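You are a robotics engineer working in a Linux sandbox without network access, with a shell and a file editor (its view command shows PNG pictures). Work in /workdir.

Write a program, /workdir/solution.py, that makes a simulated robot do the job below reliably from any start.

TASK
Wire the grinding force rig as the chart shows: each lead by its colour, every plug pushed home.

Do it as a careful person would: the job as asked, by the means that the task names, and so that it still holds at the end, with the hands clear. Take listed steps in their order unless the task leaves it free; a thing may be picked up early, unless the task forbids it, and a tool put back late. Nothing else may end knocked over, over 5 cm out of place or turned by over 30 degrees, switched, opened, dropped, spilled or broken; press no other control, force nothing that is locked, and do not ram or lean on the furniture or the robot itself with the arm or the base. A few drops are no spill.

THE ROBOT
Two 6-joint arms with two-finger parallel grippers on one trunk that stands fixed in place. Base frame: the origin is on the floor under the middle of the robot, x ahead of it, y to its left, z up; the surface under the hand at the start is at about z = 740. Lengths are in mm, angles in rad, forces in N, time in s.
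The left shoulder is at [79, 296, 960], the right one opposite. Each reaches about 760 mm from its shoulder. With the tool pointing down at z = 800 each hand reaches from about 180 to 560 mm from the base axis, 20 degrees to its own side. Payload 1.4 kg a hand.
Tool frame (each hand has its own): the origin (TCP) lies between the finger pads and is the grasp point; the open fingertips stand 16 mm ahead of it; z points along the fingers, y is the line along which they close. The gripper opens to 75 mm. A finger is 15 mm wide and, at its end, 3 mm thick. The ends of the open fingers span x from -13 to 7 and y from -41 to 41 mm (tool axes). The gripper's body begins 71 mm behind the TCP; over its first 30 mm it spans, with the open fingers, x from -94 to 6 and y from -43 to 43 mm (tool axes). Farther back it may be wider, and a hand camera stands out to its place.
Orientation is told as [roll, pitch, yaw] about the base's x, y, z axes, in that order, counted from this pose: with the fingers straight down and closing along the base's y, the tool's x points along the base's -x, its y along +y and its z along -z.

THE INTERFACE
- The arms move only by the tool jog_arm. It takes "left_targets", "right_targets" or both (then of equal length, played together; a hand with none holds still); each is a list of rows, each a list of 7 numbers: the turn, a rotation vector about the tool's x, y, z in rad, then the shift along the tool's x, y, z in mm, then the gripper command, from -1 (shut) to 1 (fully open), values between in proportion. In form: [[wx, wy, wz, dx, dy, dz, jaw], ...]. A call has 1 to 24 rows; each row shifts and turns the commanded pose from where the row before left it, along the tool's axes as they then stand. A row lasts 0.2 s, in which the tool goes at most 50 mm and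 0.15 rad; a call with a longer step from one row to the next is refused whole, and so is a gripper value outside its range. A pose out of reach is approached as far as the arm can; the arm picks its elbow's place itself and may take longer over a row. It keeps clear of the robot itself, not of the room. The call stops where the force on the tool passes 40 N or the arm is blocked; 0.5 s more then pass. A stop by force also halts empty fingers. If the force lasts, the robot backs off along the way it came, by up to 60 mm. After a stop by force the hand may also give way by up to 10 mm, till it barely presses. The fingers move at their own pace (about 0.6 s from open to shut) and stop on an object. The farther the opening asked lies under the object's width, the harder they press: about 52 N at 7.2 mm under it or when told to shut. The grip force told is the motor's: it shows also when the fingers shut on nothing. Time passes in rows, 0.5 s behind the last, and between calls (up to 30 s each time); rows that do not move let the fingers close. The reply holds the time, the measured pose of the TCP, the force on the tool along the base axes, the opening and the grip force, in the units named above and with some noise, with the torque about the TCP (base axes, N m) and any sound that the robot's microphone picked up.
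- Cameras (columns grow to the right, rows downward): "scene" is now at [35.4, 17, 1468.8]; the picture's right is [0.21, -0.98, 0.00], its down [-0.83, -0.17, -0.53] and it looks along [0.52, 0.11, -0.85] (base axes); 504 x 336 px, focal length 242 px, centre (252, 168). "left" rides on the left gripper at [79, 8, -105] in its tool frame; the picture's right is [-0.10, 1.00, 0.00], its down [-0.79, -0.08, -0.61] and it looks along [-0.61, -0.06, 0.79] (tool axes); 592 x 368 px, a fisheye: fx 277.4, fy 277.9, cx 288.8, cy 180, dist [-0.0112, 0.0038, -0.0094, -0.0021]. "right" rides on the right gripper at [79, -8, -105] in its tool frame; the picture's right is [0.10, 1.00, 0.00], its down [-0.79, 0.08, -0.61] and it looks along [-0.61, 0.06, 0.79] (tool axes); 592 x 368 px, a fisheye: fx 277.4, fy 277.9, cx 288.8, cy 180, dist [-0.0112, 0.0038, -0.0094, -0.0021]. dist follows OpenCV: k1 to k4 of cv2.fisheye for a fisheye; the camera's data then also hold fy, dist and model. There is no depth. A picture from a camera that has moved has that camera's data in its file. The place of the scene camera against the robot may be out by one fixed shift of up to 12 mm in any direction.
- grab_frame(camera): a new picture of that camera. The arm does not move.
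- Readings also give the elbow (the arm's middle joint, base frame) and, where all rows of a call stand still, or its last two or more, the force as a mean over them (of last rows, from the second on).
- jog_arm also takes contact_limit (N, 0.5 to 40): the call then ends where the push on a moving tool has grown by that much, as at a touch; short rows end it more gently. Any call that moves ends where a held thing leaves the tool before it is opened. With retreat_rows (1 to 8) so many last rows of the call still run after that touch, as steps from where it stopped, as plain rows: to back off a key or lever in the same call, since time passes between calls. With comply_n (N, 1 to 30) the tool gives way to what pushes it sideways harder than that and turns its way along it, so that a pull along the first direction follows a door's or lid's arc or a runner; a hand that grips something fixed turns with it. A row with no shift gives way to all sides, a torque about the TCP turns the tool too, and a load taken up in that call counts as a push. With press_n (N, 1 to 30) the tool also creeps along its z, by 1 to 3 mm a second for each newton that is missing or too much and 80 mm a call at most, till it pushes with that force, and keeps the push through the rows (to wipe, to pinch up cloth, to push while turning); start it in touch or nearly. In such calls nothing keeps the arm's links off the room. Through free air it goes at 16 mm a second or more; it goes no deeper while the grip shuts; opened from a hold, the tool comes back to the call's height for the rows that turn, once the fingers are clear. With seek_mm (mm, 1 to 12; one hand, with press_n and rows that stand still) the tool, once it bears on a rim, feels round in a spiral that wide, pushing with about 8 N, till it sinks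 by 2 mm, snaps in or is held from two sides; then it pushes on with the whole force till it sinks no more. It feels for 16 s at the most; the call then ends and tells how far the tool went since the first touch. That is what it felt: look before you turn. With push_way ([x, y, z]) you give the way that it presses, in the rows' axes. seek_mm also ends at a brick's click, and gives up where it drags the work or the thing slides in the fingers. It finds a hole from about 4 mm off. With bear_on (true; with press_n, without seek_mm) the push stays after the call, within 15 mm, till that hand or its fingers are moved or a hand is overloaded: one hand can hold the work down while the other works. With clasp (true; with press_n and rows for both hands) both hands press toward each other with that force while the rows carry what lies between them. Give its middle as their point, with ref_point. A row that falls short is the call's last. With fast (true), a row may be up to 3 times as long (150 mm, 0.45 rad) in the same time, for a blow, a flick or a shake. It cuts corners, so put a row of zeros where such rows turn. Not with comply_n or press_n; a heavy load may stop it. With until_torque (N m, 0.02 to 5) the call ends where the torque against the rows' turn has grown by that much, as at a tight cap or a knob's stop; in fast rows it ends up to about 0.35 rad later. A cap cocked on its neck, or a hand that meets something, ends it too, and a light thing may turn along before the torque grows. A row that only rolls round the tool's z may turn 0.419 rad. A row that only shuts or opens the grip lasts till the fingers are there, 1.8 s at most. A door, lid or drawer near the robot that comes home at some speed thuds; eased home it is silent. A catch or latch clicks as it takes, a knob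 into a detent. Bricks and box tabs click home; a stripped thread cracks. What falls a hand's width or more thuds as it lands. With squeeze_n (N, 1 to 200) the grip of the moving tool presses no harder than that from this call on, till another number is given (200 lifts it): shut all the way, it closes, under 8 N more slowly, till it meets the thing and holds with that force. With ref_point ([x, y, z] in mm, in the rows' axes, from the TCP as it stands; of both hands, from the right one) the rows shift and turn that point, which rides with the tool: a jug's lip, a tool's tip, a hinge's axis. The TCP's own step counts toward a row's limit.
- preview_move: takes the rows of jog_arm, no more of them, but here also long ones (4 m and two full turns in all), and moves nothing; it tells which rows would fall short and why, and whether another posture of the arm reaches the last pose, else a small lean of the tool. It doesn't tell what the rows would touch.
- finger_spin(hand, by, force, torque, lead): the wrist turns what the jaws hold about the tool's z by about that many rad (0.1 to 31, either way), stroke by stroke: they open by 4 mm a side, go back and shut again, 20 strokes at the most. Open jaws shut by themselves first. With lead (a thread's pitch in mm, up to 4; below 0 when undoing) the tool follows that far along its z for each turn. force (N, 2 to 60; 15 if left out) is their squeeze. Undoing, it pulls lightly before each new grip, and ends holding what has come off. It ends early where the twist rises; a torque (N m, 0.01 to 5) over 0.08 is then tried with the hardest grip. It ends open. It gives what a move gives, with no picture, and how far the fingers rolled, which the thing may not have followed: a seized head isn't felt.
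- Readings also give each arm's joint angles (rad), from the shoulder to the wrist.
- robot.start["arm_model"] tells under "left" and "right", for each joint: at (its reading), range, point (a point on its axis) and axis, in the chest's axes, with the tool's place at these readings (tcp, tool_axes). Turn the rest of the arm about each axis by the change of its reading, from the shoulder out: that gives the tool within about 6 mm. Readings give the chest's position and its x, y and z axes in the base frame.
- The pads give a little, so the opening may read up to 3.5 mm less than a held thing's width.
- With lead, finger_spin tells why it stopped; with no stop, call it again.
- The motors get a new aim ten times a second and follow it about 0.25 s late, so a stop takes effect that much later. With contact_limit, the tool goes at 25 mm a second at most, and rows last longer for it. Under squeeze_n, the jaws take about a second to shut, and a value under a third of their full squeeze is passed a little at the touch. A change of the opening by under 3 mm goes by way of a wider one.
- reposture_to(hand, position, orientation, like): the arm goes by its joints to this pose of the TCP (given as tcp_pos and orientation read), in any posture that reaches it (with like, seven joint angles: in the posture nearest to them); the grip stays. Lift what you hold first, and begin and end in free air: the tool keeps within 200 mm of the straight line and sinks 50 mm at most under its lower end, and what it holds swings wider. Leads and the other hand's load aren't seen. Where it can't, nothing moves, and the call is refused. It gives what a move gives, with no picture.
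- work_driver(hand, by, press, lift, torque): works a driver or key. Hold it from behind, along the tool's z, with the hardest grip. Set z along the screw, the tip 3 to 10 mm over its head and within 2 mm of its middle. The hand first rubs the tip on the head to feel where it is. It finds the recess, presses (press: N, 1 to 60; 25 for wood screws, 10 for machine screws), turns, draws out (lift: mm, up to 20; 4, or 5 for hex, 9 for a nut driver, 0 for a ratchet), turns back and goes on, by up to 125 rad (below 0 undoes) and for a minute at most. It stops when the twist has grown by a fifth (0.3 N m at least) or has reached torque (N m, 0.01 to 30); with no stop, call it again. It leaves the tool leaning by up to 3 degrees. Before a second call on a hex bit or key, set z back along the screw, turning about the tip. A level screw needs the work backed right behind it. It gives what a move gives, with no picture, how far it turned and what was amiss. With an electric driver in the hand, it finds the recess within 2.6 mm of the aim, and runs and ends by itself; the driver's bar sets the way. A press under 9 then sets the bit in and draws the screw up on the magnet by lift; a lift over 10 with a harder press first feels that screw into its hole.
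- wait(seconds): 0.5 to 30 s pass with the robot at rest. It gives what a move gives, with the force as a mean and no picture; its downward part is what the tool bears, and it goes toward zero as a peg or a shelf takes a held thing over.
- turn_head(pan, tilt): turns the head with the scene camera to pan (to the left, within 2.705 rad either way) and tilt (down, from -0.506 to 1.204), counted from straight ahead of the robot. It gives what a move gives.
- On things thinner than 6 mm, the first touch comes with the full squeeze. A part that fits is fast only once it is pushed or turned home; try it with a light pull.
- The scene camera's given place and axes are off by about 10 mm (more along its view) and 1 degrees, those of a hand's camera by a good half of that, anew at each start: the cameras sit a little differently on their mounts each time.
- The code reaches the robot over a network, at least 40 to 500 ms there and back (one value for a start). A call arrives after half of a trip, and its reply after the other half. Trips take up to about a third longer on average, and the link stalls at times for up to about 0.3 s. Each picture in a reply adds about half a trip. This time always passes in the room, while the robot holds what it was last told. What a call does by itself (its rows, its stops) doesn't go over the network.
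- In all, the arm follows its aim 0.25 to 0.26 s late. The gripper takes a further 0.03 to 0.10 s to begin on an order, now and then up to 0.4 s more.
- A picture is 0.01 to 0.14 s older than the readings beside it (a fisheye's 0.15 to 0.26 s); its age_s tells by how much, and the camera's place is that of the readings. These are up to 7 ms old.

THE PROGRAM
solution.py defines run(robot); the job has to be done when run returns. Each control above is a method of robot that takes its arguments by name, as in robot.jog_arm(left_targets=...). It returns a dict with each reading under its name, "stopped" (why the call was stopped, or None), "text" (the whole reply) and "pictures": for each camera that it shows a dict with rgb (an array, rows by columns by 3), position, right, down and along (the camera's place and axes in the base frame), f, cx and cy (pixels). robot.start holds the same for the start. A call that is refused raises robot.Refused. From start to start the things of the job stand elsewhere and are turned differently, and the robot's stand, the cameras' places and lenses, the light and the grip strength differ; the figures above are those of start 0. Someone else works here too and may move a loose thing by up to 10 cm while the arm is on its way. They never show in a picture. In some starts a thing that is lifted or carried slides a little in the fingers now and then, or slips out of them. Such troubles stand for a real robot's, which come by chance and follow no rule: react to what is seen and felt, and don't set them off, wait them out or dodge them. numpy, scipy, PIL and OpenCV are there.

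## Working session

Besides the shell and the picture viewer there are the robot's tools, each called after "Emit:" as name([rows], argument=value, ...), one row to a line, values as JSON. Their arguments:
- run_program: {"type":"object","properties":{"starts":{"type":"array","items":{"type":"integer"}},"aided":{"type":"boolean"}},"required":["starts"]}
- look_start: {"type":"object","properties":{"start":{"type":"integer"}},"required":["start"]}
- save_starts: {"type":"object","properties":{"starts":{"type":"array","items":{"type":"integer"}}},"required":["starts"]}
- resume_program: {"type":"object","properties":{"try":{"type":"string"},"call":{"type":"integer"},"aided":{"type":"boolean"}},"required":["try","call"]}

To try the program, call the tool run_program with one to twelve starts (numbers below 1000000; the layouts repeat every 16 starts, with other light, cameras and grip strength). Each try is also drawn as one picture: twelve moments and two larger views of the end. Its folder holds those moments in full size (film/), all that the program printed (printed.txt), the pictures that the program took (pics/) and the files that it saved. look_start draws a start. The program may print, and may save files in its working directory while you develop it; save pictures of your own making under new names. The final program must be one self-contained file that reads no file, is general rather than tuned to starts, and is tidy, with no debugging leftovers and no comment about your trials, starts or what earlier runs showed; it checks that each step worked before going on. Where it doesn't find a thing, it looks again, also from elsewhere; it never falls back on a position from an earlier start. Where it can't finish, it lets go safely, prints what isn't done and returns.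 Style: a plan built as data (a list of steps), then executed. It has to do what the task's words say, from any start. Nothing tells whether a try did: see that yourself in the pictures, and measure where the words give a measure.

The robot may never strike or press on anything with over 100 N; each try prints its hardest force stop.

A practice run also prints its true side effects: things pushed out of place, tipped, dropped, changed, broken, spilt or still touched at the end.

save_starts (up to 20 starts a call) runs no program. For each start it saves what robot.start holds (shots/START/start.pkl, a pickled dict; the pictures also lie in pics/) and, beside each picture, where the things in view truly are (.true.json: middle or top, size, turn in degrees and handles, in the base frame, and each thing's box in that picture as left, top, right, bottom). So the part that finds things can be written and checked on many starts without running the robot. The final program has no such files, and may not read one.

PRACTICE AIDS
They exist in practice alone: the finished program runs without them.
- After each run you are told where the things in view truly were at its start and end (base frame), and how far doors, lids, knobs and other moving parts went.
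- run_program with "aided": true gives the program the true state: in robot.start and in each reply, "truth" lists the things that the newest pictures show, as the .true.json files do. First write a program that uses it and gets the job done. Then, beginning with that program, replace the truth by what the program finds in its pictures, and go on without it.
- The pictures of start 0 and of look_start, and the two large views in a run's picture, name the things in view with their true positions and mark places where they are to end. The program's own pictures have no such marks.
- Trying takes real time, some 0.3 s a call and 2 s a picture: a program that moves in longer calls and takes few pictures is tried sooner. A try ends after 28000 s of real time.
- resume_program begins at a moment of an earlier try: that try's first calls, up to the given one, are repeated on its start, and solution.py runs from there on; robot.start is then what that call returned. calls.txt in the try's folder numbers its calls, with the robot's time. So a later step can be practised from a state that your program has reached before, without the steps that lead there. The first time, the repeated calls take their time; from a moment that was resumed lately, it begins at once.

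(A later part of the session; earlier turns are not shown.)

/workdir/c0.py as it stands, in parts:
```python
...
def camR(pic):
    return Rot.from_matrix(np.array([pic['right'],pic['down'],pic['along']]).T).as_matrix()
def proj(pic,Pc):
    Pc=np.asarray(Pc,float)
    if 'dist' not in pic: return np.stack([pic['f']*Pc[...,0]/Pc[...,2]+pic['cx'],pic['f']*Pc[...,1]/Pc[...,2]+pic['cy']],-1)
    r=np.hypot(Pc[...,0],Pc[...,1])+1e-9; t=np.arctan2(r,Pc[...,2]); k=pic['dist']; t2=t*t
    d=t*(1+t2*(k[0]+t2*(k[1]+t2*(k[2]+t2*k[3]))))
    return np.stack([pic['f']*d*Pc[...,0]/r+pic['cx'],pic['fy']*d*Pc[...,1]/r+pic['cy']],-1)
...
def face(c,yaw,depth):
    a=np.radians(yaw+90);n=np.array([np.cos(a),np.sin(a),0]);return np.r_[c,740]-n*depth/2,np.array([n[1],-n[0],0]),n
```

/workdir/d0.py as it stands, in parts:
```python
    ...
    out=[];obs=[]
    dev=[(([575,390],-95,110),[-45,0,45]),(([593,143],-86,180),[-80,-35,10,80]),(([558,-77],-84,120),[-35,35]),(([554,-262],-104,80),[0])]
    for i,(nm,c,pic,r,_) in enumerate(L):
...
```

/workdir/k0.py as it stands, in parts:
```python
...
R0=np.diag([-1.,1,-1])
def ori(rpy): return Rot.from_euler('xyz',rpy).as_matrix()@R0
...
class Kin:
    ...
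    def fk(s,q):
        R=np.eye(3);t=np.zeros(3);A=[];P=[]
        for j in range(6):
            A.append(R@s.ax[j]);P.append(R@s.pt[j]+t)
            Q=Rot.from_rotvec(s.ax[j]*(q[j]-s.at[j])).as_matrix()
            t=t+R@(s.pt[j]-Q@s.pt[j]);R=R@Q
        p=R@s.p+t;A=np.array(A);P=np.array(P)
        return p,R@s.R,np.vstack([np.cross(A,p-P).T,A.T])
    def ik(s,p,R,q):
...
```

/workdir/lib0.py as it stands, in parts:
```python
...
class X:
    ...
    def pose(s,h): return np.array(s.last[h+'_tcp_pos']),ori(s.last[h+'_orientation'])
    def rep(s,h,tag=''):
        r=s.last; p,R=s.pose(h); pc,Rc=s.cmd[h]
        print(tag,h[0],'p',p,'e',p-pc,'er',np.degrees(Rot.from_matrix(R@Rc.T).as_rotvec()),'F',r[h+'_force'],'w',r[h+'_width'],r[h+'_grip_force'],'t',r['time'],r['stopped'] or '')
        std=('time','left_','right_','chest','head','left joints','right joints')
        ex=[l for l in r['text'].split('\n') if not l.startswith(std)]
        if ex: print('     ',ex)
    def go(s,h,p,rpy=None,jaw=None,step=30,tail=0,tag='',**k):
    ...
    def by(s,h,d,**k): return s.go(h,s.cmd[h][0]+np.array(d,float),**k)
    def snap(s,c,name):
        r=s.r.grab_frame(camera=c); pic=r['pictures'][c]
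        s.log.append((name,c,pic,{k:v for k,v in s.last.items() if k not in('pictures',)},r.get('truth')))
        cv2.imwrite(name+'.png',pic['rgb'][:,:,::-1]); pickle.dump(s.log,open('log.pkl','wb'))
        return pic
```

View /workdir/v/a.png

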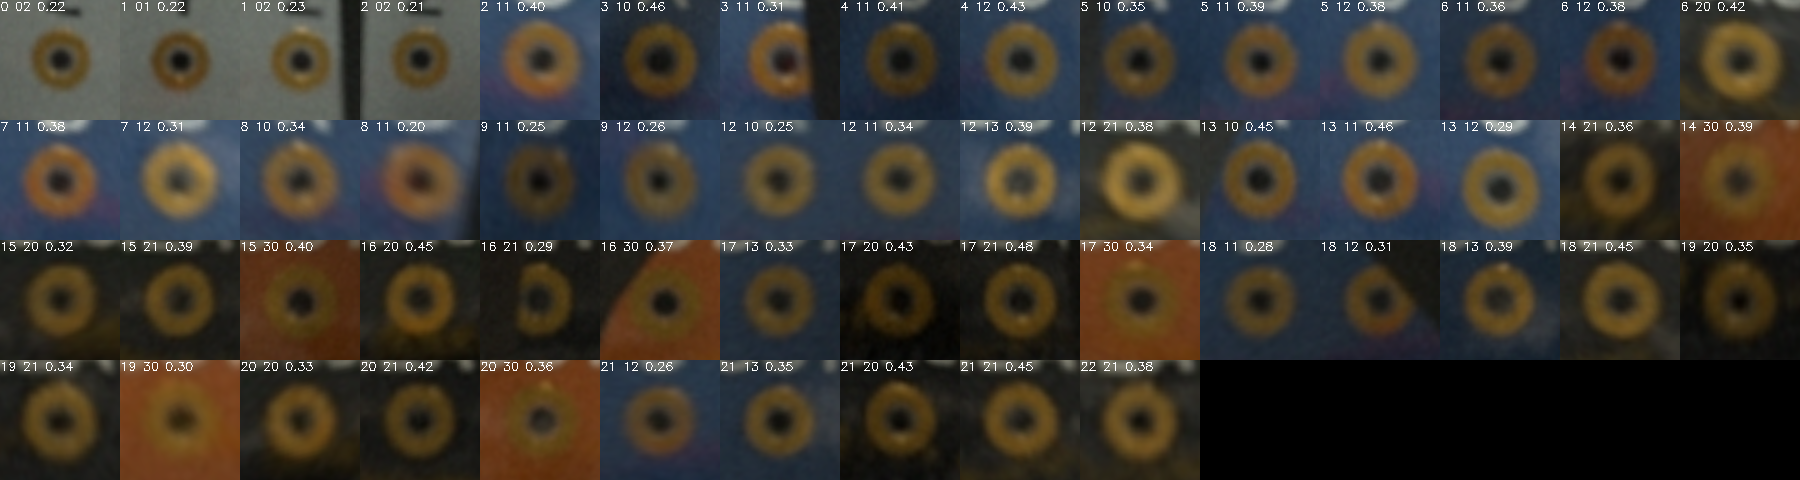

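```bash
cd /workdir; sed -i 's/\[575,390\],-95,110/[605,385],-95,110/' d0.py; python3 d0.py; cat > b0.py <<'EOF'
from c0 import *
from scipy.optimize import least_squares
import sys
st=pickle.load(open('shots/0/start.pkl','rb'))
L=pickle.load(open('runs/003_start0/log.pkl','rb'));obs=pickle.load(open('v/obs.pkl','rb'))
K={h:Kin(st,h) for h in('left','right')}
O=[(i,di,k,proj(L[i][2],(Q-L[i][2]['position'])@camR(L[i][2]))) for i,di,k,Q,u in obs]
dev=np.array([[605,385,-95],[593,143,-86],[558,-77,-84],[554,-262,-104]],float);D=[110,180,120,80]
US=np.array([-45,0,45,-80,-35,10,80,-35,35,0.]);off=[0,3,7,9]
def model(x,mode):
    d=dev+x[:12].reshape(4,3);us=US+x[12:22];hz=40+x[22:26];res=[]
    cams={}
    for i,(nm,c,pic,r,_) in enumerate(L):
        a=x[26:38] if c=='left' else x[38:50]
        q=np.array(r[c+'_joint angles'])[J];pm=np.array(r[c+'_tcp_pos']);Rm=ori(r[c+'_orientation'])
        Cp=Rm.T@(pic['position']-pm);CR=Rm.T@camR(pic)
        if mode=='joint':
            p0,Ra,_=K[c].fk(q);p1,Rb,_=K[c].fk(q+a[:6]/1000);p=pm+p1-p0;R=Rb@Ra.T@Rm
        else:
            p=pm+a[:3]/4;R=Rm@Rot.from_rotvec(a[3:6]/1000).as_matrix()
        cams[i]=(p+R@(Cp+a[6:9]),R@CR@Rot.from_rotvec(a[9:12]/1000).as_matrix())
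    for i,di,k,uv in O:
        o,u,n=face(d[di,:2],d[di,2],D[di]);P=o+u*us[off[di]+k]+[0,0,hz[di]]-n*1.5
        res.append(proj(L[i][2],(P-cams[i][0])@cams[i][1])-uv)
    sg=np.r_[[30,30,15],[.3,.3,.3],[.3,.3,.3],[3,3,.3],[3]*10,[3]*4,([60]*6+[5]*3+[10]*3)*2]
    return np.r_[np.ravel(res)/.5,x/sg]
for mode in('joint','tool'):
    s=least_squares(model,np.zeros(50),args=(mode,),loss='soft_l1');x=s.x
    r=s.fun[:2*len(O)]*.5
    print(mode,len(O),'rms',r.std(),np.median(abs(r)));print(dev+x[:12].reshape(4,3),US+x[12:22],40+x[22:26]);print(x[26:38]);print(x[38:50])
EOF
python3 b0.py
```

```text
joint 66 rms 0.5874706820851591 0.23017991563799
[[ 606.    383.3   -94.41]
 [ 593.09  142.99  -85.89]
 [ 558.24  -76.98  -84.14]
 [ 546.29 -259.64 -104.01]] [-44.49  -0.1   44.6  -79.26 -34.59  10.43  80.29 -34.98  34.72  -1.21] [32.37 33.41 33.83 32.6 ]
[-10.93  22.24   8.27 -20.03 -36.92  46.99  -8.47   1.63  -4.72  -4.25 -12.04 -16.02]
[ -6.04  29.65   8.75 -28.25 -29.63 -28.23  -4.28  -0.33  -7.14  -4.2    4.95   3.07]
tool 66 rms 1.4364870374928795 0.5009891161430602
[[ 604.74  385.16  -94.38]
 [ 593.22  143.06  -85.06]
 [ 557.83  -77.06  -84.41]
 [ 545.76 -261.9  -104.  ]] [-44.53  -0.09  44.63 -81.59 -36.81   8.69  79.86 -31.86  38.45   0.6 ] [39.84 42.68 40.62 37.18]
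[-23.87 -31.87 -17.24  49.04  12.25 -69.17 -11.81   3.88  -8.68  -2.59   2.14  -2.26]
[-24.45  21.23 -24.25 -41.49 -10.7  -20.68  -5.02  -8.24  -5.11  -2.67  -1.56  -0.23]
```

```bash
cd /workdir; cat > lib1.py <<'EOF'
OFF={'left':np.array([-10.93,22.24,8.27,-20.03,-36.92,46.99])/1000,'right':np.array([-6.04,29.65,8.75,-28.25,-29.63,-28.23])/1000}
DB=np.array([4,11,10,7,4,7])/1000
def rot(yaw,pitch,roll=0): return Rot.from_euler('xyz',[roll,-pitch,yaw]).as_matrix()@R0
class Y(X):
    def __init__(s,robot,st=None):
        X.__init__(s,robot); s.K={h:Kin(st or robot.start,h) for h in('left','right')}
    def q(s,h): return s.K[h].ik(*s.pose(h),np.array(s.last[h+'_joint angles'])[J])
    def true(s,h): return s.K[h].fk(s.q(h)+OFF[h])[:2]
    def aim(s,h,p,R): return s.K[h].ik(np.array(p,float),R,s.q(h)+OFF[h])-OFF[h]
    def tgo(s,h,p,R,**k):
        a,B,_=s.K[h].fk(s.aim(h,p,R)); return s.go(h,a,B,**k)
    def fine(s,h,p,R,n=3):
        qt=s.aim(h,p,R)
        for i in range(n):
            q=s.q(h); qc=s.K[h].ik(*s.cmd[h],q); e=qt-q
            lead=(qc-q)*np.sign(e)
            c=np.where(abs(e)<0.0007,qc,qt+np.sign(e)*np.maximum(lead,DB*0.7))
            a,B,_=s.K[h].fk(c); s.go(h,a,B,tag='fine')
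            print('    joint err',(s.q(h)-qt)*1000,'pos',s.true(h)[0]-p)
    def dither(s,h,p,R,A=1.5,N=10):
        qt=s.aim(h,p,R); p0,Ra=s.cmd[h]; rows=[]
        for i in range(N+1):
            a,B,_=s.K[h].fk(qt+DB*A*(1-i/N)*(-1)**i)
            rows.append(list(Rot.from_matrix(Ra.T@B).as_rotvec())+list(Ra.T@(a-p0))+[s.jaw[h]]); p0,Ra=a,B
        s.last=s.r.jog_arm(**{h+'_targets':rows}); s.cmd[h]=(p0,Ra); s.rep(h,'dither')
        print('    joint err',(s.q(h)-qt)*1000,'pos',s.true(h)[0]-p)
EOF
cat > e.py <<'EOF'
def run(robot):
    x=Y(robot);h='left'
    x.go('right',[300,-400,1000],[0,0,0])
    yaw=np.radians(-84);R=rot(yaw,0.3);d=np.array([np.cos(yaw),np.sin(yaw),0])
    G=np.array([305,99,747])-d*3
    p=G-R[:,2]*9+R[:,0]*1
    x.tgo(h,p+[0,0,120],R,jaw=-0.1,tail=1);x.snap(h,'a0')
    x.tgo(h,p+[0,0,40],R,tail=1);x.dither(h,p+[0,0,40],R);x.snap(h,'a1')
    x.tgo(h,p+[0,0,20],R,tail=1);x.fine(h,p+[0,0,20],R);x.snap(h,'a2')
    x.tgo(h,p+[0,0,-25],R,contact_limit=5,step=4);print('true',x.true(h)[0],p);x.snap(h,'a3')
    x.by(h,[0,0,0]);x.snap(h,'a4')
    x.by(h,[0,0,0],jaw=-1,tail=2);x.snap(h,'a5')
    x.by(h,[0,0,60],tail=1);x.snap(h,'a6')
    o,u,n=face([593,143],-86,180);S=o+u*-80+[0,0,33.4]
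    R=rot(np.radians(4),0.3)
    for i,g in enumerate([110,70,50]):
        p=S-n*g-R[:,2]*9
        x.tgo(h,p+[0,0,0],R,tail=1);x.dither(h,p,R);x.snap(h,f'b{i}')
    x.tgo('right',[440,60,800],rot(1.3,0.5),tail=1);x.snap('right','c0')
EOF
cat lib0.py k0.py <(tail -n +2 c0.py) lib1.py e.py > solution.py
```

```text
(no output)
```

Emit:
run_program(starts=[0])

```text
start 0: the program ran to its end; ended at 40 s after 30 calls; force stops 0; side effects: fr blue b is still touched; picture: runs/004_start0/film.png
truly, at the start (base frame, mm): red lead middle [459.0, 341.0, 742.0]; red plug middle [459.0, 546.0, 746.0], turned 0.0 degrees; red plug middle [459.0, 136.0, 746.0], turned 0.0 degrees; green lead middle [328.0, 187.0, 742.0]; green plug middle [307.0, 390.0, 746.0], turned 4.0 degrees; green plug middle [345.0, -16.0, 746.0], turned 6.0 degrees; blue lead middle [339.0, 290.0, 744.0]; blue plug middle [382.0, 482.0, 746.0], turned 0.0 degrees; blue plug middle [305.0, 99.0, 746.0], turned 6.0 degrees; white lead middle [439.0, -79.0, 750.0]; white plug middle [423.0, 65.0, 746.0], turned 6.0 degrees; white plug middle [454.0, -223.0, 747.0], turned 5.0 degrees; yellow lead middle [452.0, -172.0, 742.0]; yellow plug middle [447.0, -27.0, 746.0], turned 2.0 degrees; yellow plug middle [458.0, -317.0, 746.0], turned 2.0 degrees; amplifier middle [593.0, 143.0, 782.0], turned -86.0 degrees
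truly, at the end (base frame, mm): red lead middle [460.0, 341.0, 742.0]; red plug middle [459.0, 546.0, 746.0], turned 0.0 degrees; red plug middle [461.0, 136.0, 746.0], turned -1.0 degrees; green lead middle [388.0, 276.0, 748.0]; green plug middle [306.0, 453.0, 746.0], turned -168.0 degrees; green plug middle [452.0, 99.0, 747.0], turned 0.0 degrees; blue lead middle [349.0, 316.0, 754.0]; blue plug middle [453.0, 216.0, 781.0], turned 94.0 degrees; white lead middle [439.0, -79.0, 750.0]; white plug middle [423.0, 65.0, 746.0], turned 6.0 degrees; white plug middle [454.0, -223.0, 747.0], turned 5.0 degrees; yellow lead middle [452.0, -172.0, 742.0]; yellow plug middle [447.0, -27.0, 746.0], turned 2.0 degrees; amplifier middle [593.0, 143.0, 782.0], turned -86.0 degrees; logger middle [558.0, -77.0, 782.0], turned -84.0 degrees; force plate middle [609.0, 384.0, 789.0], turned -95.0 degrees
pos [-0.06  0.31 -0.54]
 l p [312.6 105.1 786.9] e [ 2.4  -1.24  3.88] er [-0.21 -0.32  0.13] F [0.1, 0.9, 0.8] w 34.1 0.1 t 11.8 
fine l p [309.5 106.1 782.4] e [ 2.08 -0.88  3.2 ] er [-0.13 -0.31  0.21] F [0.8, 0.4, -0.1] w 34.1 0.0 t 12.5 
    joint err [ 1.83  0.96  1.96 -2.12 -0.68 -2.54] pos [-0.71 -0.22 -0.61]
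fine l p [310.1 107.5 782.5] e [-2.58  2.76 -4.1 ] er [ 0.6   0.51 -0.25] F [-1.5, 0.9, -0.5] w 34.1 0.0 t 13.3 
    joint err [-3.32  2.21 -1.07  3.54 -1.26 -0.59] pos [-0.11  1.14 -0.5 ]
fine l p [310.8 105.6 782.9] e [ 1.09 -0.42 -1.76] er [ 0.08  0.11 -0.15] F [1.5, 0.0, 0.4] w 34.1 0.0 t 14.1 
    joint err [ 1.51  0.14  1.18 -6.11  1.78  1.12] pos [ 0.6  -0.72 -0.15]
 l p [313.3 103.9 757.7] e [ 2.13 -1.68 19.95] er [-0.48 -0.66  0.05] F [0.3, 0.0, 0.8] w 34.1 0.2 t 16.8 stopped in row 10 (left hand): the force on the tool changed by as much as was asked; the commanded pose now lies on the row's line, as far along as the tool got
      ["stopped in row 10 (left hand): the force on the tool changed by as much as was asked; the commanded pose now lies on the row's line, as far along as the tool got"]
true [306.88 103.6  750.08] [304.31 105.58 755.3 ]
 l p [313.3 103.9 757.7] e [0. 0. 0.] er [0. 0. 0.] F [-0.4, -0.3, 0.8] w 34.1 0.1 t 17.8 
 l p [313.3 104.  757.8] e [0.  0.1 0.1] er [-0.    0.05 -0.07] F [-0.2, -0.4, 1.5] w 11.9 51.8 t 19.2 
 l p [310.7 105.5 812.3] e [-2.6  1.6 -5.4] er [ 0.49  0.57 -0.1 ] F [0.8, 0.7, -2.4] w 11.9 52.0 t 20.6 
 l p [386.7 211.1 790.5] e [-1.49 -1.3  -0.05] er [-0.26  0.01 -0.79] F [-2.2, 0.0, 0.6] w 11.9 51.9 t 24.1 
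dither l p [386.9 212.3 790.2] e [-1.29 -0.1  -0.35] er [ 0.23  0.24 -0.23] F [-0.1, 0.7, -0.3] w 11.9 52.0 t 26.9 
    joint err [ 2.67  0.59  0.33  3.98  2.12 -2.07] pos [-1.32 -0.1  -0.36]
 l p [426.6 215.3 792.1] e [-1.21  0.37  0.63] er [ 0.25 -0.23 -0.05] F [-1.9, 0.4, -1.0] w 11.9 52.6 t 28.2 
dither l p [426.8 214.6 789.7] e [-1.01 -0.33 -1.77] er [ 0.08  0.29 -0.33] F [0.0, -1.2, -0.1] w 11.9 52.4 t 31.0 
    joint err [ 1.46  4.72  0.45 -0.49 -1.18 -4.21] pos [-1.07 -0.32 -1.76]
 l p [446.  216.2 793. ] e [-1.62  0.02  1.05] er [-0.04 -0.37 -0.2 ] F [-2.4, 0.8, 0.2] w 11.9 51.8 t 32.1 
dither l p [447.1 215.9 790.6] e [-0.52 -0.28 -1.35] er [ 0.07 -0.03 -0.28] F [-0.3, 0.1, -0.3] w 11.9 52.1 t 34.9 
    joint err [ 1.45  1.33  4.48 -6.45  0.18 -3.64] pos [-0.57 -0.27 -1.34]
 r p [441.7  53.  814.1] e [ 1.07 -6.59 -1.03] er [-0.6  -0.15 -0.96] F [-1.9, -2.1, 0.5] w 75.0 0.0 t 39.5
```

```bash
cd /workdir; head -8 runs/004_start0/printed.txt | cut -c1-150; cat > mont.py <<'EOF'
import cv2,numpy as np,sys
d=sys.argv[1];cols=int(sys.argv[2]);sc=float(sys.argv[3]);names=sys.argv[4:]
crop=None
if names[0].startswith('crop='): crop=[int(v) for v in names[0][5:].split(',')];names=names[1:]
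ims=[]
for n in names:
    im=cv2.imread(f'{d}/{n}.png' if not n.endswith(('.png','.jpg')) else f'{d}/{n}')
    if im.shape[1]==592: im=im[::-1,::-1]
    else: im=cv2.resize(im,(592,368))
    if crop: im=im[crop[1]:crop[3],crop[0]:crop[2]]
    im=cv2.resize(im,None,fx=sc,fy=sc,interpolation=cv2.INTER_CUBIC);cv2.putText(im,n,(2,14),0,0.5,(0,255,255));ims.append(im)
while len(ims)%cols: ims.append(ims[0]*0)
cv2.imwrite('/workdir/v/a.png',np.vstack([np.hstack(ims[i:i+cols]) for i in range(0,len(ims),cols)]))
EOF
python3 mont.py runs/004_start0 3 1 a0 a1 a3 a5 a6 b0 b1 b2 c0
```

```text
 r p [ 296.7 -401.6  999.4] e [-3.3 -1.6 -0.6] er [-0.52  0.   -0.29] F [-1.4, 2.1, -1.6] w 75.0 0.0 t 3.0 
 l p [310.9 108.7 888.8] e [3.01 0.55 5.33] er [-0.15 -0.37  0.55] F [-0.1, -1.2, 0.8] w 34.1 0.0 t 6.3 
 l p [313.  105.6 805.3] e [ 3.25 -1.09  2.16] er [-0.2  -0.49  0.46] F [-1.0, 0.2, 0.2] w 34.1 0.0 t 7.9 
dither l p [309.7 107.  802.6] e [-0.05  0.31 -0.54] er [0.17 0.19 0.1 ] F [-0.1, -0.1, -0.3] w 34.1 0.1 t 10.6 
    joint err [-0.49  3.83 -3.19  3.64  0.54  1.2 ] pos [-0.06  0.31 -0.54]
 l p [312.6 105.1 786.9] e [ 2.4  -1.24  3.88] er [-0.21 -0.32  0.13] F [0.1, 0.9, 0.8] w 34.1 0.1 t 11.8 
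fine l p [309.5 106.1 782.4] e [ 2.08 -0.88  3.2 ] er [-0.13 -0.31  0.21] F [0.8, 0.4, -0.1] w 34.1 0.0 t 12.5 
    joint err [ 1.83  0.96  1.96 -2.12 -0.68 -2.54] pos [-0.71 -0.22 -0.61]
```

View /workdir/v/a.png

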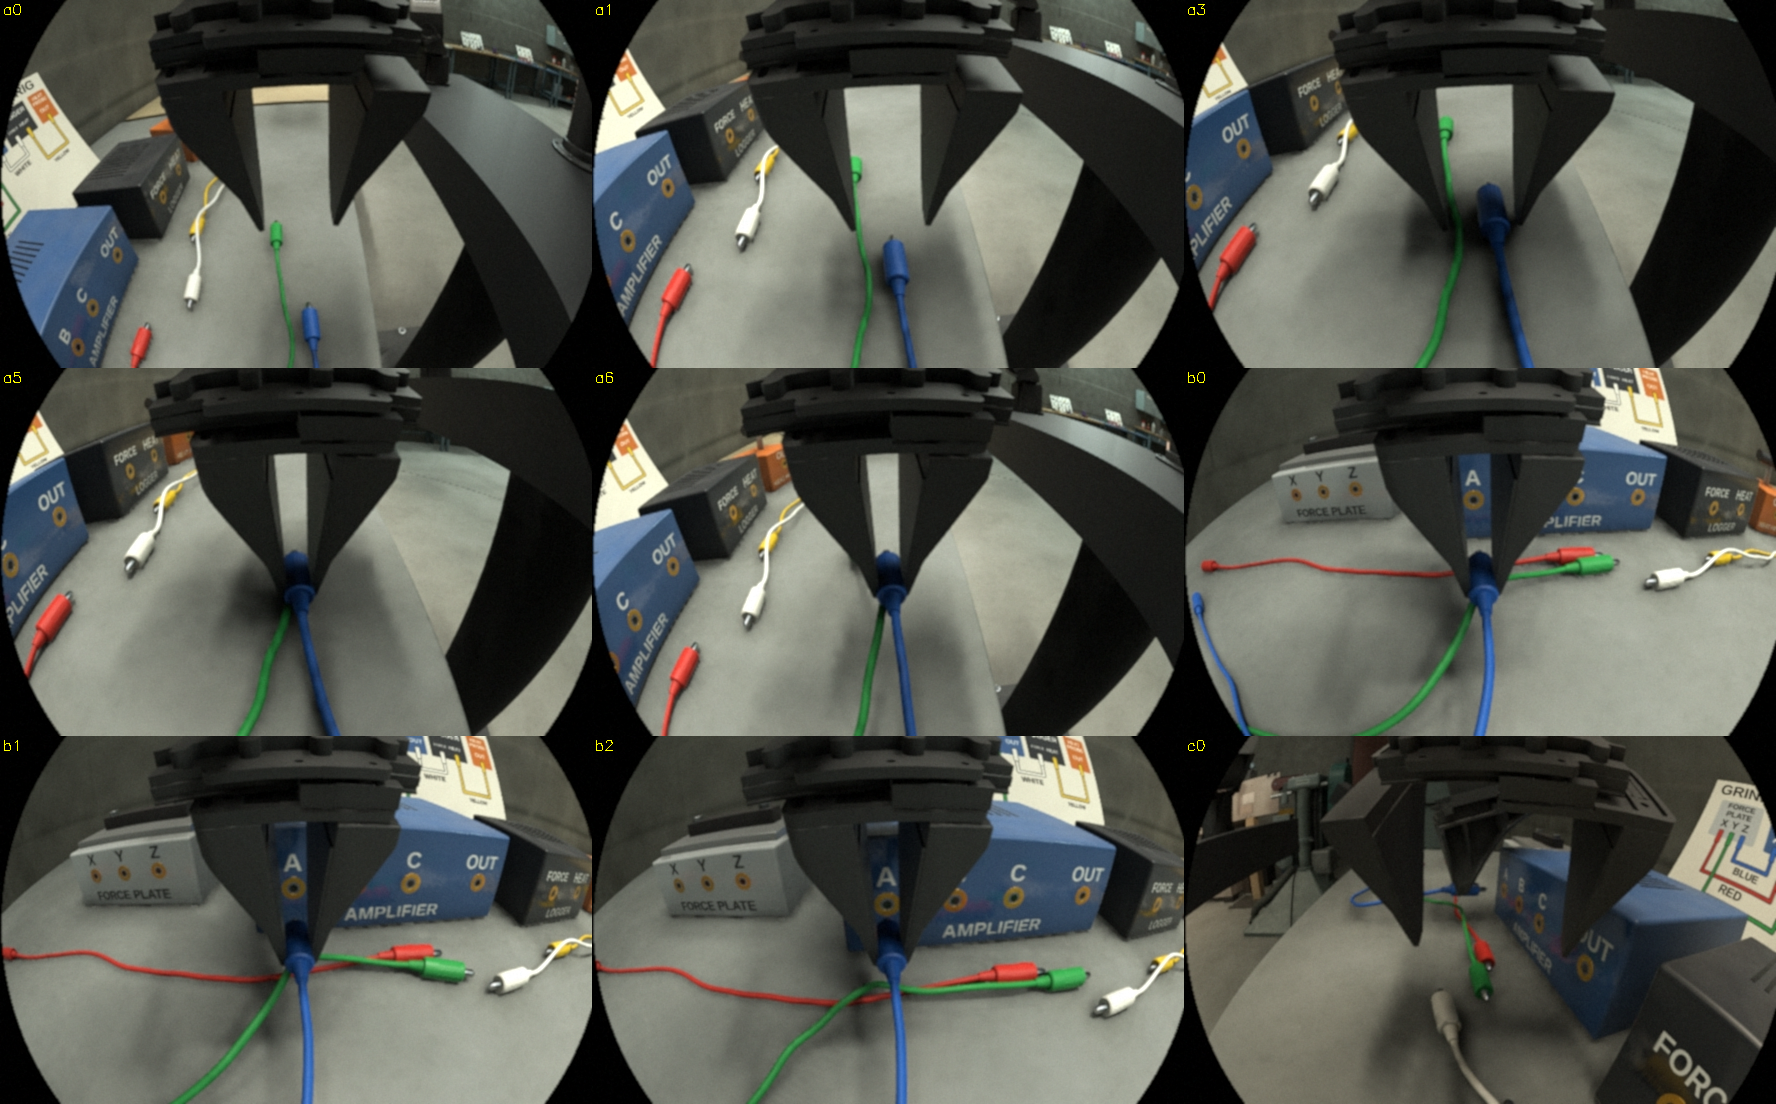

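```bash
cd /workdir; tail -4 runs/004_start0/calls.txt; cat > e.py <<'EOF'
def run(robot):
    print(list(robot.start))
    x=Y(robot,pickle.load(open('/workdir/shots/0/start.pkl','rb')));h='left';x.jaw[h]=-1
    o,u,n=face([593,143],-86,180);S=o+u*-80+[0,0,33.4]
    R=rot(np.radians(4),0.3)
    def both(nm):
        x.snap('right',nm+'r');x.snap(h,nm+'l')
        for t in x.last.get('truth',[]):
            if t['name'] in('blue plug','amplifier'):print(t['name'],t['centre'],t['yaw'],t['tilt'])
    x.by('right',[0,50,-10],tail=1)
    x.by(h,n*30,contact_limit=4,step=3);both('a')
    way=list(R.T@n)
    x.last=robot.jog_arm(left_targets=[[0]*6+[-1]]*2,press_n=15,seek_mm=5,push_way=way);x.rep(h);x.cmd[h]=x.pose(h);both('b')
    x.last=robot.jog_arm(left_targets=[[0]*6+[-1]]*5,press_n=25,push_way=way);x.rep(h);x.cmd[h]=x.pose(h);both('c')
    x.by(h,[0,0,0],jaw=-0.3,tail=2);both('d')
    x.by(h,[0,0,50],tail=2);both('e')
EOF
cat lib0.py k0.py <(tail -n +2 c0.py) lib1.py e.py > solution.py
```

```text
27 34.9 s jog_arm
28 35.0 s grab_frame
29 39.5 s jog_arm
30 39.6 s grab_frame
```

Emit:
resume_program(try="004_start0", call=29, aided=true)

```text
start 0: the program ran to its end; ended at 67 s after 16 calls; force stops 0; side effects: fr amp is still touched; picture: runs/005_start0/film.png
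truly, at the start (base frame, mm): red lead middle [459.0, 341.0, 742.0]; red plug middle [459.0, 546.0, 746.0], turned 0.0 degrees; red plug middle [459.0, 136.0, 746.0], turned 0.0 degrees; green lead middle [328.0, 187.0, 742.0]; green plug middle [307.0, 390.0, 746.0], turned 4.0 degrees; green plug middle [345.0, -16.0, 746.0], turned 6.0 degrees; blue lead middle [339.0, 290.0, 744.0]; blue plug middle [382.0, 482.0, 746.0], turned 0.0 degrees; blue plug middle [305.0, 99.0, 746.0], turned 6.0 degrees; white lead middle [439.0, -79.0, 750.0]; white plug middle [423.0, 65.0, 746.0], turned 6.0 degrees; white plug middle [454.0, -223.0, 747.0], turned 5.0 degrees; yellow lead middle [452.0, -172.0, 742.0]; yellow plug middle [447.0, -27.0, 746.0], turned 2.0 degrees; yellow plug middle [458.0, -317.0, 746.0], turned 2.0 degrees; amplifier middle [593.0, 143.0, 782.0], turned -86.0 degrees
truly, at the end (base frame, mm): red lead middle [460.0, 341.0, 742.0]; red plug middle [459.0, 546.0, 746.0], turned 0.0 degrees; red plug middle [461.0, 136.0, 746.0], turned 0.0 degrees; green lead middle [388.0, 276.0, 745.0]; green plug middle [453.0, 97.0, 747.0], turned -173.0 degrees; blue lead middle [359.0, 316.0, 744.0]; blue plug middle [474.0, 208.0, 747.0], turned 74.0 degrees; white lead middle [439.0, -79.0, 750.0]; white plug middle [423.0, 65.0, 746.0], turned 6.0 degrees; yellow lead middle [452.0, -172.0, 742.0]; yellow plug middle [447.0, -27.0, 746.0], turned 2.0 degrees; amplifier middle [597.0, 144.0, 782.0], turned -88.0 degrees; force plate middle [609.0, 384.0, 789.0], turned -95.0 degrees; logger middle [558.0, -77.0, 782.0], turned -84.0 degrees; wiring chart middle [820.0, 17.0, 873.0], turned -90.0 degrees; heat probe middle [554.0, -262.0, 803.0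], turned -104.0 degrees
['stopped', 'text', 'time', 'left_tcp_pos', 'left_orientation', 'left_force', 'left_wrist_torque', 'left_width', 'left_grip_force', 'left_joint angles', 'left_elbow', 'right_tcp_pos', 'right_orientation', 'right_force', 'right_wrist_torque', 'right_width', 'right_grip_force', 'right_joint angles', 'right_elbow', "right joints allow a turn about the tool's z of", 'chest position', 'chest axes', 'head pan, tilt', 'truth', 'pictures', 'arm_model']
 r p [441.1 106.6 805.4] e [-0.5  3.5  1.3] er [0.66 0.01 1.08] F [-2.3, -2.5, -0.5] w 75.0 0.0 t 40.7 
 l p [463.2 216.8 792.1] e [-13.73  -1.09   1.3 ] er [-0.05 -0.34  0.21] F [1.0, 0.1, 0.1] w 11.8 52.0 t 42.7 stopped in row 7 (left hand): the force on the tool changed by as much as was asked; the commanded pose now lies on the row's line, as far along as the tool got
      ["stopped in row 7 (left hand): the force on the tool changed by as much as was asked; the commanded pose now lies on the row's line, as far along as the tool got"]
blue plug [393.0, 496.0, 746.0] -35.0 90
blue plug [469.0, 217.0, 782.0] 95.0 91
amplifier [593.0, 143.0, 782.0] -86.0 0
 l p [466.6 223.5 801.3] e [3.4 6.7 9.2] er [ 1.42 12.6  -1.42] F [-11.8, -3.0, 4.7] w 11.8 52.6 t 61.6 
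      ['the left tool went since the first touch: [-2.3, 4.1, 7.7]']
blue plug [392.0, 496.0, 747.0] -35.0 90
blue plug [467.0, 221.0, 790.0] 64.0 78
amplifier [593.0, 143.0, 782.0] -86.0 0
 l p [470.7 226.2 806.6] e [4.1 2.7 5.3] er [ 1.09  4.15 -0.74] F [-18.7, -0.1, 5.6] w 11.8 51.9 t 63.4 
blue plug [392.0, 496.0, 747.0] -35.0 90
blue plug [469.0, 223.0, 794.0] 54.0 73
amplifier [595.0, 143.0, 782.0] -87.0 0
 l p [471.8 230.  807.8] e [1.1 3.8 1.2] er [ 0.68 -0.2  -0.55] F [-15.5, -2.3, 6.7] w 25.9 0.0 t 65.1 
blue plug [392.0, 496.0, 746.0] -35.0 90
blue plug [474.0, 208.0, 747.0] 74.0 88
amplifier [595.0, 143.0, 782.0] -87.0 0
 l p [495.9 235.2 835.7] e [ 25.2   9.  -20.9] er [ 0.9  -8.17  0.01] F [-2.6, -1.8, -0.4] w 25.9 0.4 t 66.7 
blue plug [392.0, 496.0, 746.0] -35.0 90
blue plug [474.0, 208.0, 747.0] 74.0 88
amplifier [597.0, 144.0, 782.0] -88.0 0
```

```bash
cd /workdir; python3 mont.py runs/005_start0 4 2 crop=180,90,420,290 ar br cr dr al bl cl dl
```

```text
(no output)
```

View /workdir/v/a.png

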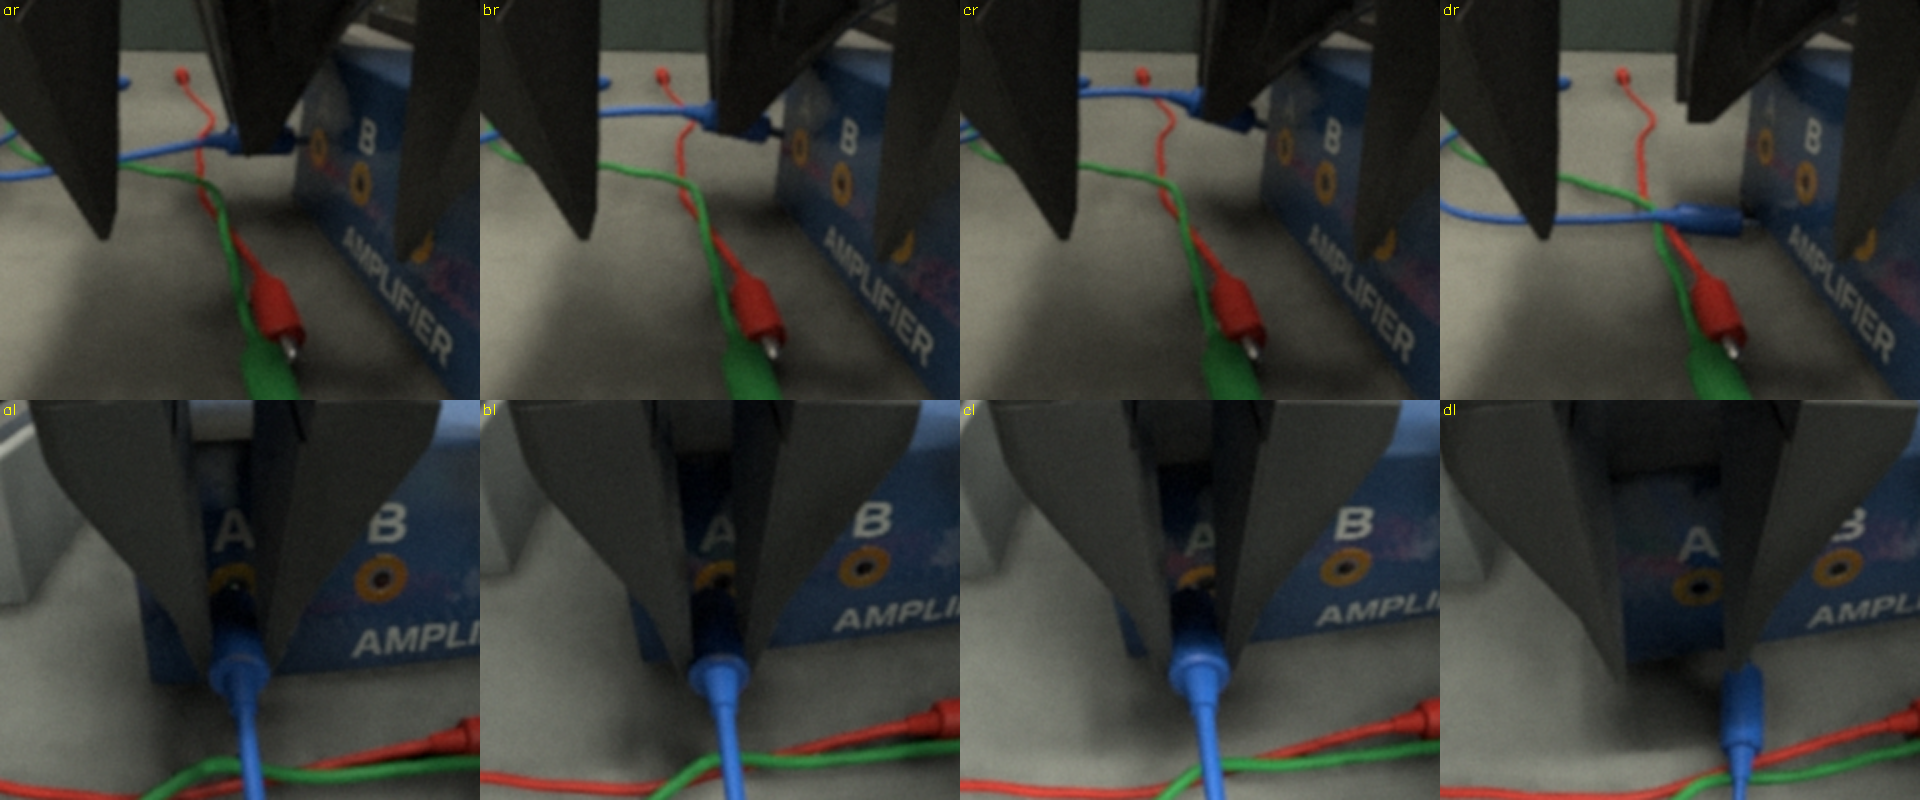

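```bash
cd /workdir; cat >> lib1.py <<'EOF'
    def joints(s,h,qs,tag='',**k):
        p0,Ra=s.cmd[h]; rows=[]
        for q in qs:
            a,B,_=s.K[h].fk(q)
            rows.append(list(Rot.from_matrix(Ra.T@B).as_rotvec())+list(Ra.T@(a-p0))+[s.jaw[h]]); p0,Ra=a,B
        s.last=s.r.jog_arm(**{h+'_targets':rows},**k); s.cmd[h]=(p0,Ra); s.rep(h,tag)
    def tips(s,h,tip):
        p,R=s.true(h); return p+R@tip
    def push(s,h,qt,F,tip,n=5,tail=2):
        p,R,Jm=s.K[h].fk(qt+OFF[h]); w=np.r_[F,np.cross(R@tip,F)/1000]
        Jm[:3]/=1000
        qc=qt+Jm.T@w/KP; q0=s.K[h].ik(*s.cmd[h],qt)
        s.joints(h,[q0+(qc-q0)*(i+1)/n for i in range(n)]+[qc]*tail,'push')
        q=s.q(h); Jm=s.K[h].fk(q)[2];Jm[:3]/=1000
        tau=Jm.T@np.r_[s.last[h+'_force'],s.last[h+'_wrist_torque']]
        print('    tau',tau,'dq',(qc-q)*1000,'K',-tau/(qc-q))
KP=np.array([80,80,80,10,10,10.])
EOF
cat > e.py <<'EOF'
def run(robot):
    x=Y(robot,pickle.load(open('/workdir/shots/0/start.pkl','rb')));h='left';x.jaw[h]=-1
    o,u,n=face([593,143],-86,180);S=o+u*(-80+2.6)+[0,0,33.4-2]
    R=rot(np.radians(4),0.3)
    tip=np.array([0,0,9.])+R.T@n*33
    def tr(tag):
        d=x.tips(h,tip)-S
        print('  >>',tag,'tip n,u,z',np.array([d@n,d@u,d[2]]),[(t['centre'],t['yaw'],t['tilt']) for t in x.last.get('truth',[]) if t['name']=='amplifier' or t['name']=='blue plug' and t['centre'][1]<300])
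    def both(nm):
        x.snap('right',nm+'r');x.snap(h,nm+'l');tr(nm)
    x.by('right',[0,55,-15],tail=1)
    x.dither(h,S-n*5-R@tip,R);both('a')
    qt=x.aim(h,S+n*5-R@tip,R)
    x.push(h,qt,n*0,tip);both('b')
    x.push(h,qt,n*3,tip);both('c')
    qt=x.aim(h,S+n*10-R@tip,R)
    for F in(6,9,12,15):
        x.push(h,qt,n*F,tip);both(f'd{F}')
    x.push(h,x.q(h),n*0,tip);both('e')
    x.by(h,[0,0,0],jaw=-0.3,tail=2);both('f')
    x.by(h,[-10,0,50],tail=2);both('g')
EOF
cat lib0.py k0.py <(tail -n +2 c0.py) lib1.py e.py > solution.py
```

```text
(no output)
```

Emit:
resume_program(try="004_start0", call=29, aided=true)

```text
start 0: the program ran to its end; ended at 63 s after 31 calls; force stops 0; side effects: none; picture: runs/006_start0/film.png
truly, at the start (base frame, mm): red lead middle [459.0, 341.0, 742.0]; red plug middle [459.0, 546.0, 746.0], turned 0.0 degrees; red plug middle [459.0, 136.0, 746.0], turned 0.0 degrees; green lead middle [328.0, 187.0, 742.0]; green plug middle [307.0, 390.0, 746.0], turned 4.0 degrees; green plug middle [345.0, -16.0, 746.0], turned 6.0 degrees; blue lead middle [339.0, 290.0, 744.0]; blue plug middle [382.0, 482.0, 746.0], turned 0.0 degrees; blue plug middle [305.0, 99.0, 746.0], turned 6.0 degrees; white lead middle [439.0, -79.0, 750.0]; white plug middle [423.0, 65.0, 746.0], turned 6.0 degrees; white plug middle [454.0, -223.0, 747.0], turned 5.0 degrees; yellow lead middle [452.0, -172.0, 742.0]; yellow plug middle [447.0, -27.0, 746.0], turned 2.0 degrees; yellow plug middle [458.0, -317.0, 746.0], turned 2.0 degrees; amplifier middle [593.0, 143.0, 782.0], turned -86.0 degrees
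truly, at the end (base frame, mm): red lead middle [459.0, 344.0, 742.0]; red plug middle [459.0, 547.0, 746.0], turned 0.0 degrees; red plug middle [460.0, 140.0, 746.0], turned 3.0 degrees; green lead middle [373.0, 281.0, 745.0]; green plug middle [300.0, 465.0, 746.0], turned -171.0 degrees; green plug middle [452.0, 101.0, 746.0], turned 7.0 degrees; blue lead middle [317.0, 342.0, 745.0]; blue plug middle [392.0, 498.0, 746.0], turned -46.0 degrees; blue plug middle [416.0, 273.0, 747.0], turned 95.0 degrees; white lead middle [439.0, -79.0, 750.0]; white plug middle [423.0, 65.0, 746.0], turned 6.0 degrees; yellow plug middle [447.0, -27.0, 746.0], turned 2.0 degrees; amplifier middle [614.0, 160.0, 782.0], turned -98.0 degrees; logger middle [558.0, -77.0, 782.0], turned -84.0 degrees; force plate middle [609.0, 384.0, 789.0], turned -95.0 degrees; wiring chart middle [820.0, 17.0, 873.0], turned -90.0 degrees
 11.8 52.1 t 50.2 
    tau [ 0.8   1.07  2.72  1.68 -0.33 -0.02] dq [  -9.36   -4.64  -37.76 -156.99   25.64   -8.01] K [ 85.58 230.35  72.    10.71  12.75  -3.12]
  >> d6 tip n,u,z [ 5.21 -1.67  0.66] [([473.0, 215.0, 781.0], 91.0, 89), ([593.0, 143.0, 782.0], -86.0, 0)]
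push l p [470.8 216.8 791.7] e [-74.19   3.66 -33.93] er [ 1.39 16.63 -1.22] F [-11.3, -0.5, 0.2] w 11.9 52.4 t 52.5 
    tau [ 1.13  1.53  3.86  2.41 -0.38  0.02] dq [ -12.33  -11.99  -50.92 -227.     39.34   -8.38] K [ 92.04 127.59  75.74  10.62   9.74   2.15]
  >> d9 tip n,u,z [ 6.28 -2.18  0.85] [([473.0, 215.0, 781.0], 91.0, 89), ([593.0, 143.0, 782.0], -86.0, 0)]
push l p [489.5 230.9 790.8] e [-77.29  17.7  -50.61] er [ 3.66 17.99 -0.16] F [-10.5, 2.6, -4.9] w 11.8 52.3 t 54.7 
    tau [-0.4   3.93  5.4   2.87 -0.08 -0.08] dq [   4.47  -28.69  -65.95 -224.83    4.92    5.56] K [ 89.94 137.08  81.88  12.76  16.51  14.12]
  >> d12 tip n,u,z [ 26.53 -16.15   2.1 ] [([493.0, 233.0, 779.0], 102.0, 92), ([604.0, 152.0, 782.0], -92.0, 0)]
push l p [499.2 246.3 786.1] e [-88.25  32.62 -72.99] er [ 6.01 21.85  1.75] F [0.3, -0.3, -0.5] w 11.8 51.3 t 57.5 stopped in row 7 (left hand): the arm was blocked; the commanded pose is now the measured one
      ['stops so far: 1', 'stopped in row 7 (left hand): the arm was blocked; the commanded pose is now the measured one']
    tau [ 0.14  0.18  0.03 -0.02 -0.04 -0.02] dq [  19.87  -58.18  -71.61 -263.21  -30.65    6.83] K [-6.83  3.18  0.42 -0.09 -1.33  2.54]
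  >> d15 tip n,u,z [ 37.38 -32.47  -1.85] [([506.0, 250.0, 776.0], 112.0, 95), ([614.0, 160.0, 782.0], -98.0, 0)]
push l p [426.5 267.4 762.6] e [-72.7  21.1 -23.5] er [ 3.07 14.14  1.  ] F [2.1, -2.5, 4.3] w 11.8 51.5 t 59.7 
      ['stops so far: 1']
    tau [ 0.95 -2.09 -1.88 -0.65 -0.27  0.01] dq [  15.95   -2.11  -93.46 -156.58   -9.65    0.76] K [ -59.45 -990.37  -20.13   -4.12  -27.54  -10.38]
  >> e tip n,u,z [-37.01 -59.21 -32.87] [([433.0, 268.0, 750.0], 70.0, 82), ([614.0, 160.0, 782.0], -98.0, 0)]
 l p [415.2 272.2 759.8] e [-84.   25.9 -26.3] er [ 4.23 16.83  1.38] F [1.6, -1.1, 2.4] w 25.9 1.0 t 61.4 
      ['stops so far: 1']
  >> f tip n,u,z [-48.81 -65.21 -37.09] [([428.0, 268.0, 749.0], 102.0, 91), ([614.0, 160.0, 782.0], -98.0, 0)]
 l p [405.2 273.6 799.9] e [-84.   27.3 -36.2] er [ 5.07 20.53  1.34] F [0.9, 0.4, -0.8] w 25.9 0.0 t 63.0 
      ['stops so far: 1']
  >> g tip n,u,z [-58.76 -67.25   0.81] [([416.0, 273.0, 747.0], 95.0, 87), ([614.0, 160.0, 782.0], -98.0, 0)]
```

```bash
cd /workdir; head -12 runs/006_start0/printed.txt | cut -c1-200; python3 mont.py runs/006_start0 4 2 crop=180,90,420,290 ar br d9r d12r al bl d9l d12l
```

```text
 r p [441.1 111.3 800.5] e [-0.5  3.2  1.4] er [0.66 0.01 1.08] F [-2.6, -2.8, -0.5] w 75.0 0.0 t 40.7 
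dither l p [460.6 214.7 791.1] e [0.86 0.41 0.86] er [-0.05  0.02 -0.03] F [0.4, 0.2, 0.1] w 11.8 52.0 t 43.5 
    joint err [-1.87  0.54 -5.11  4.55 -1.53 -2.01] pos [0.89 0.4  0.84]
  >> a tip n,u,z [-4.09 -0.32  0.83] [([466.0, 215.0, 781.0], 94.0, 90), ([593.0, 143.0, 782.0], -86.0, 0)]
push l p [467.2 214.6 792.8] e [-2.45 -0.32  2.32] er [-0.05  0.01  0.08] F [-2.5, -1.2, 0.2] w 11.8 51.9 t 45.7 
    tau [ 0.7   0.29  0.78  0.52 -0.26  0.04] dq [-1.75 12.07 -9.96 -2.49 -0.05 -3.39] K [  401.31   -23.75    78.19   209.18 -5493.27    12.7 ]
  >> b tip n,u,z [2.58 0.14 2.36] [([473.0, 214.0, 783.0], 94.0, 90), ([593.0, 143.0, 782.0], -86.0, 0)]
push l p [468.5 215.4 792.6] e [-25.29   1.61  -7.39] er [ 0.36  5.23 -0.22] F [-4.0, -0.2, -0.8] w 11.8 52.3 t 48.0 
    tau [ 0.41  0.98  1.67  0.97 -0.16  0.01] dq [ -3.86   3.31 -22.17 -72.16  13.48  -4.85] K [ 106.08 -295.17   75.46   13.46   11.85    1.53]
  >> c tip n,u,z [ 3.97 -0.72  2.24] [([473.0, 214.0, 782.0], 94.0, 90), ([593.0, 143.0, 782.0], -86.0, 0)]
push l p [469.8 216.3 791.6] e [-52.43   2.82 -20.25] er [ 1.   11.42 -0.67] F [-8.0, -0.2, 0.1] w 11.8 52.1 t 50.2 
    tau [ 0.8   1.07  2.72  1.68 -0.33 -0.02] dq [  -9.36   -4.64  -37.76 -156.99   25.64   -8.01] K [ 85.58 230.35  72.    10.71  12.75  -3.12]
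```

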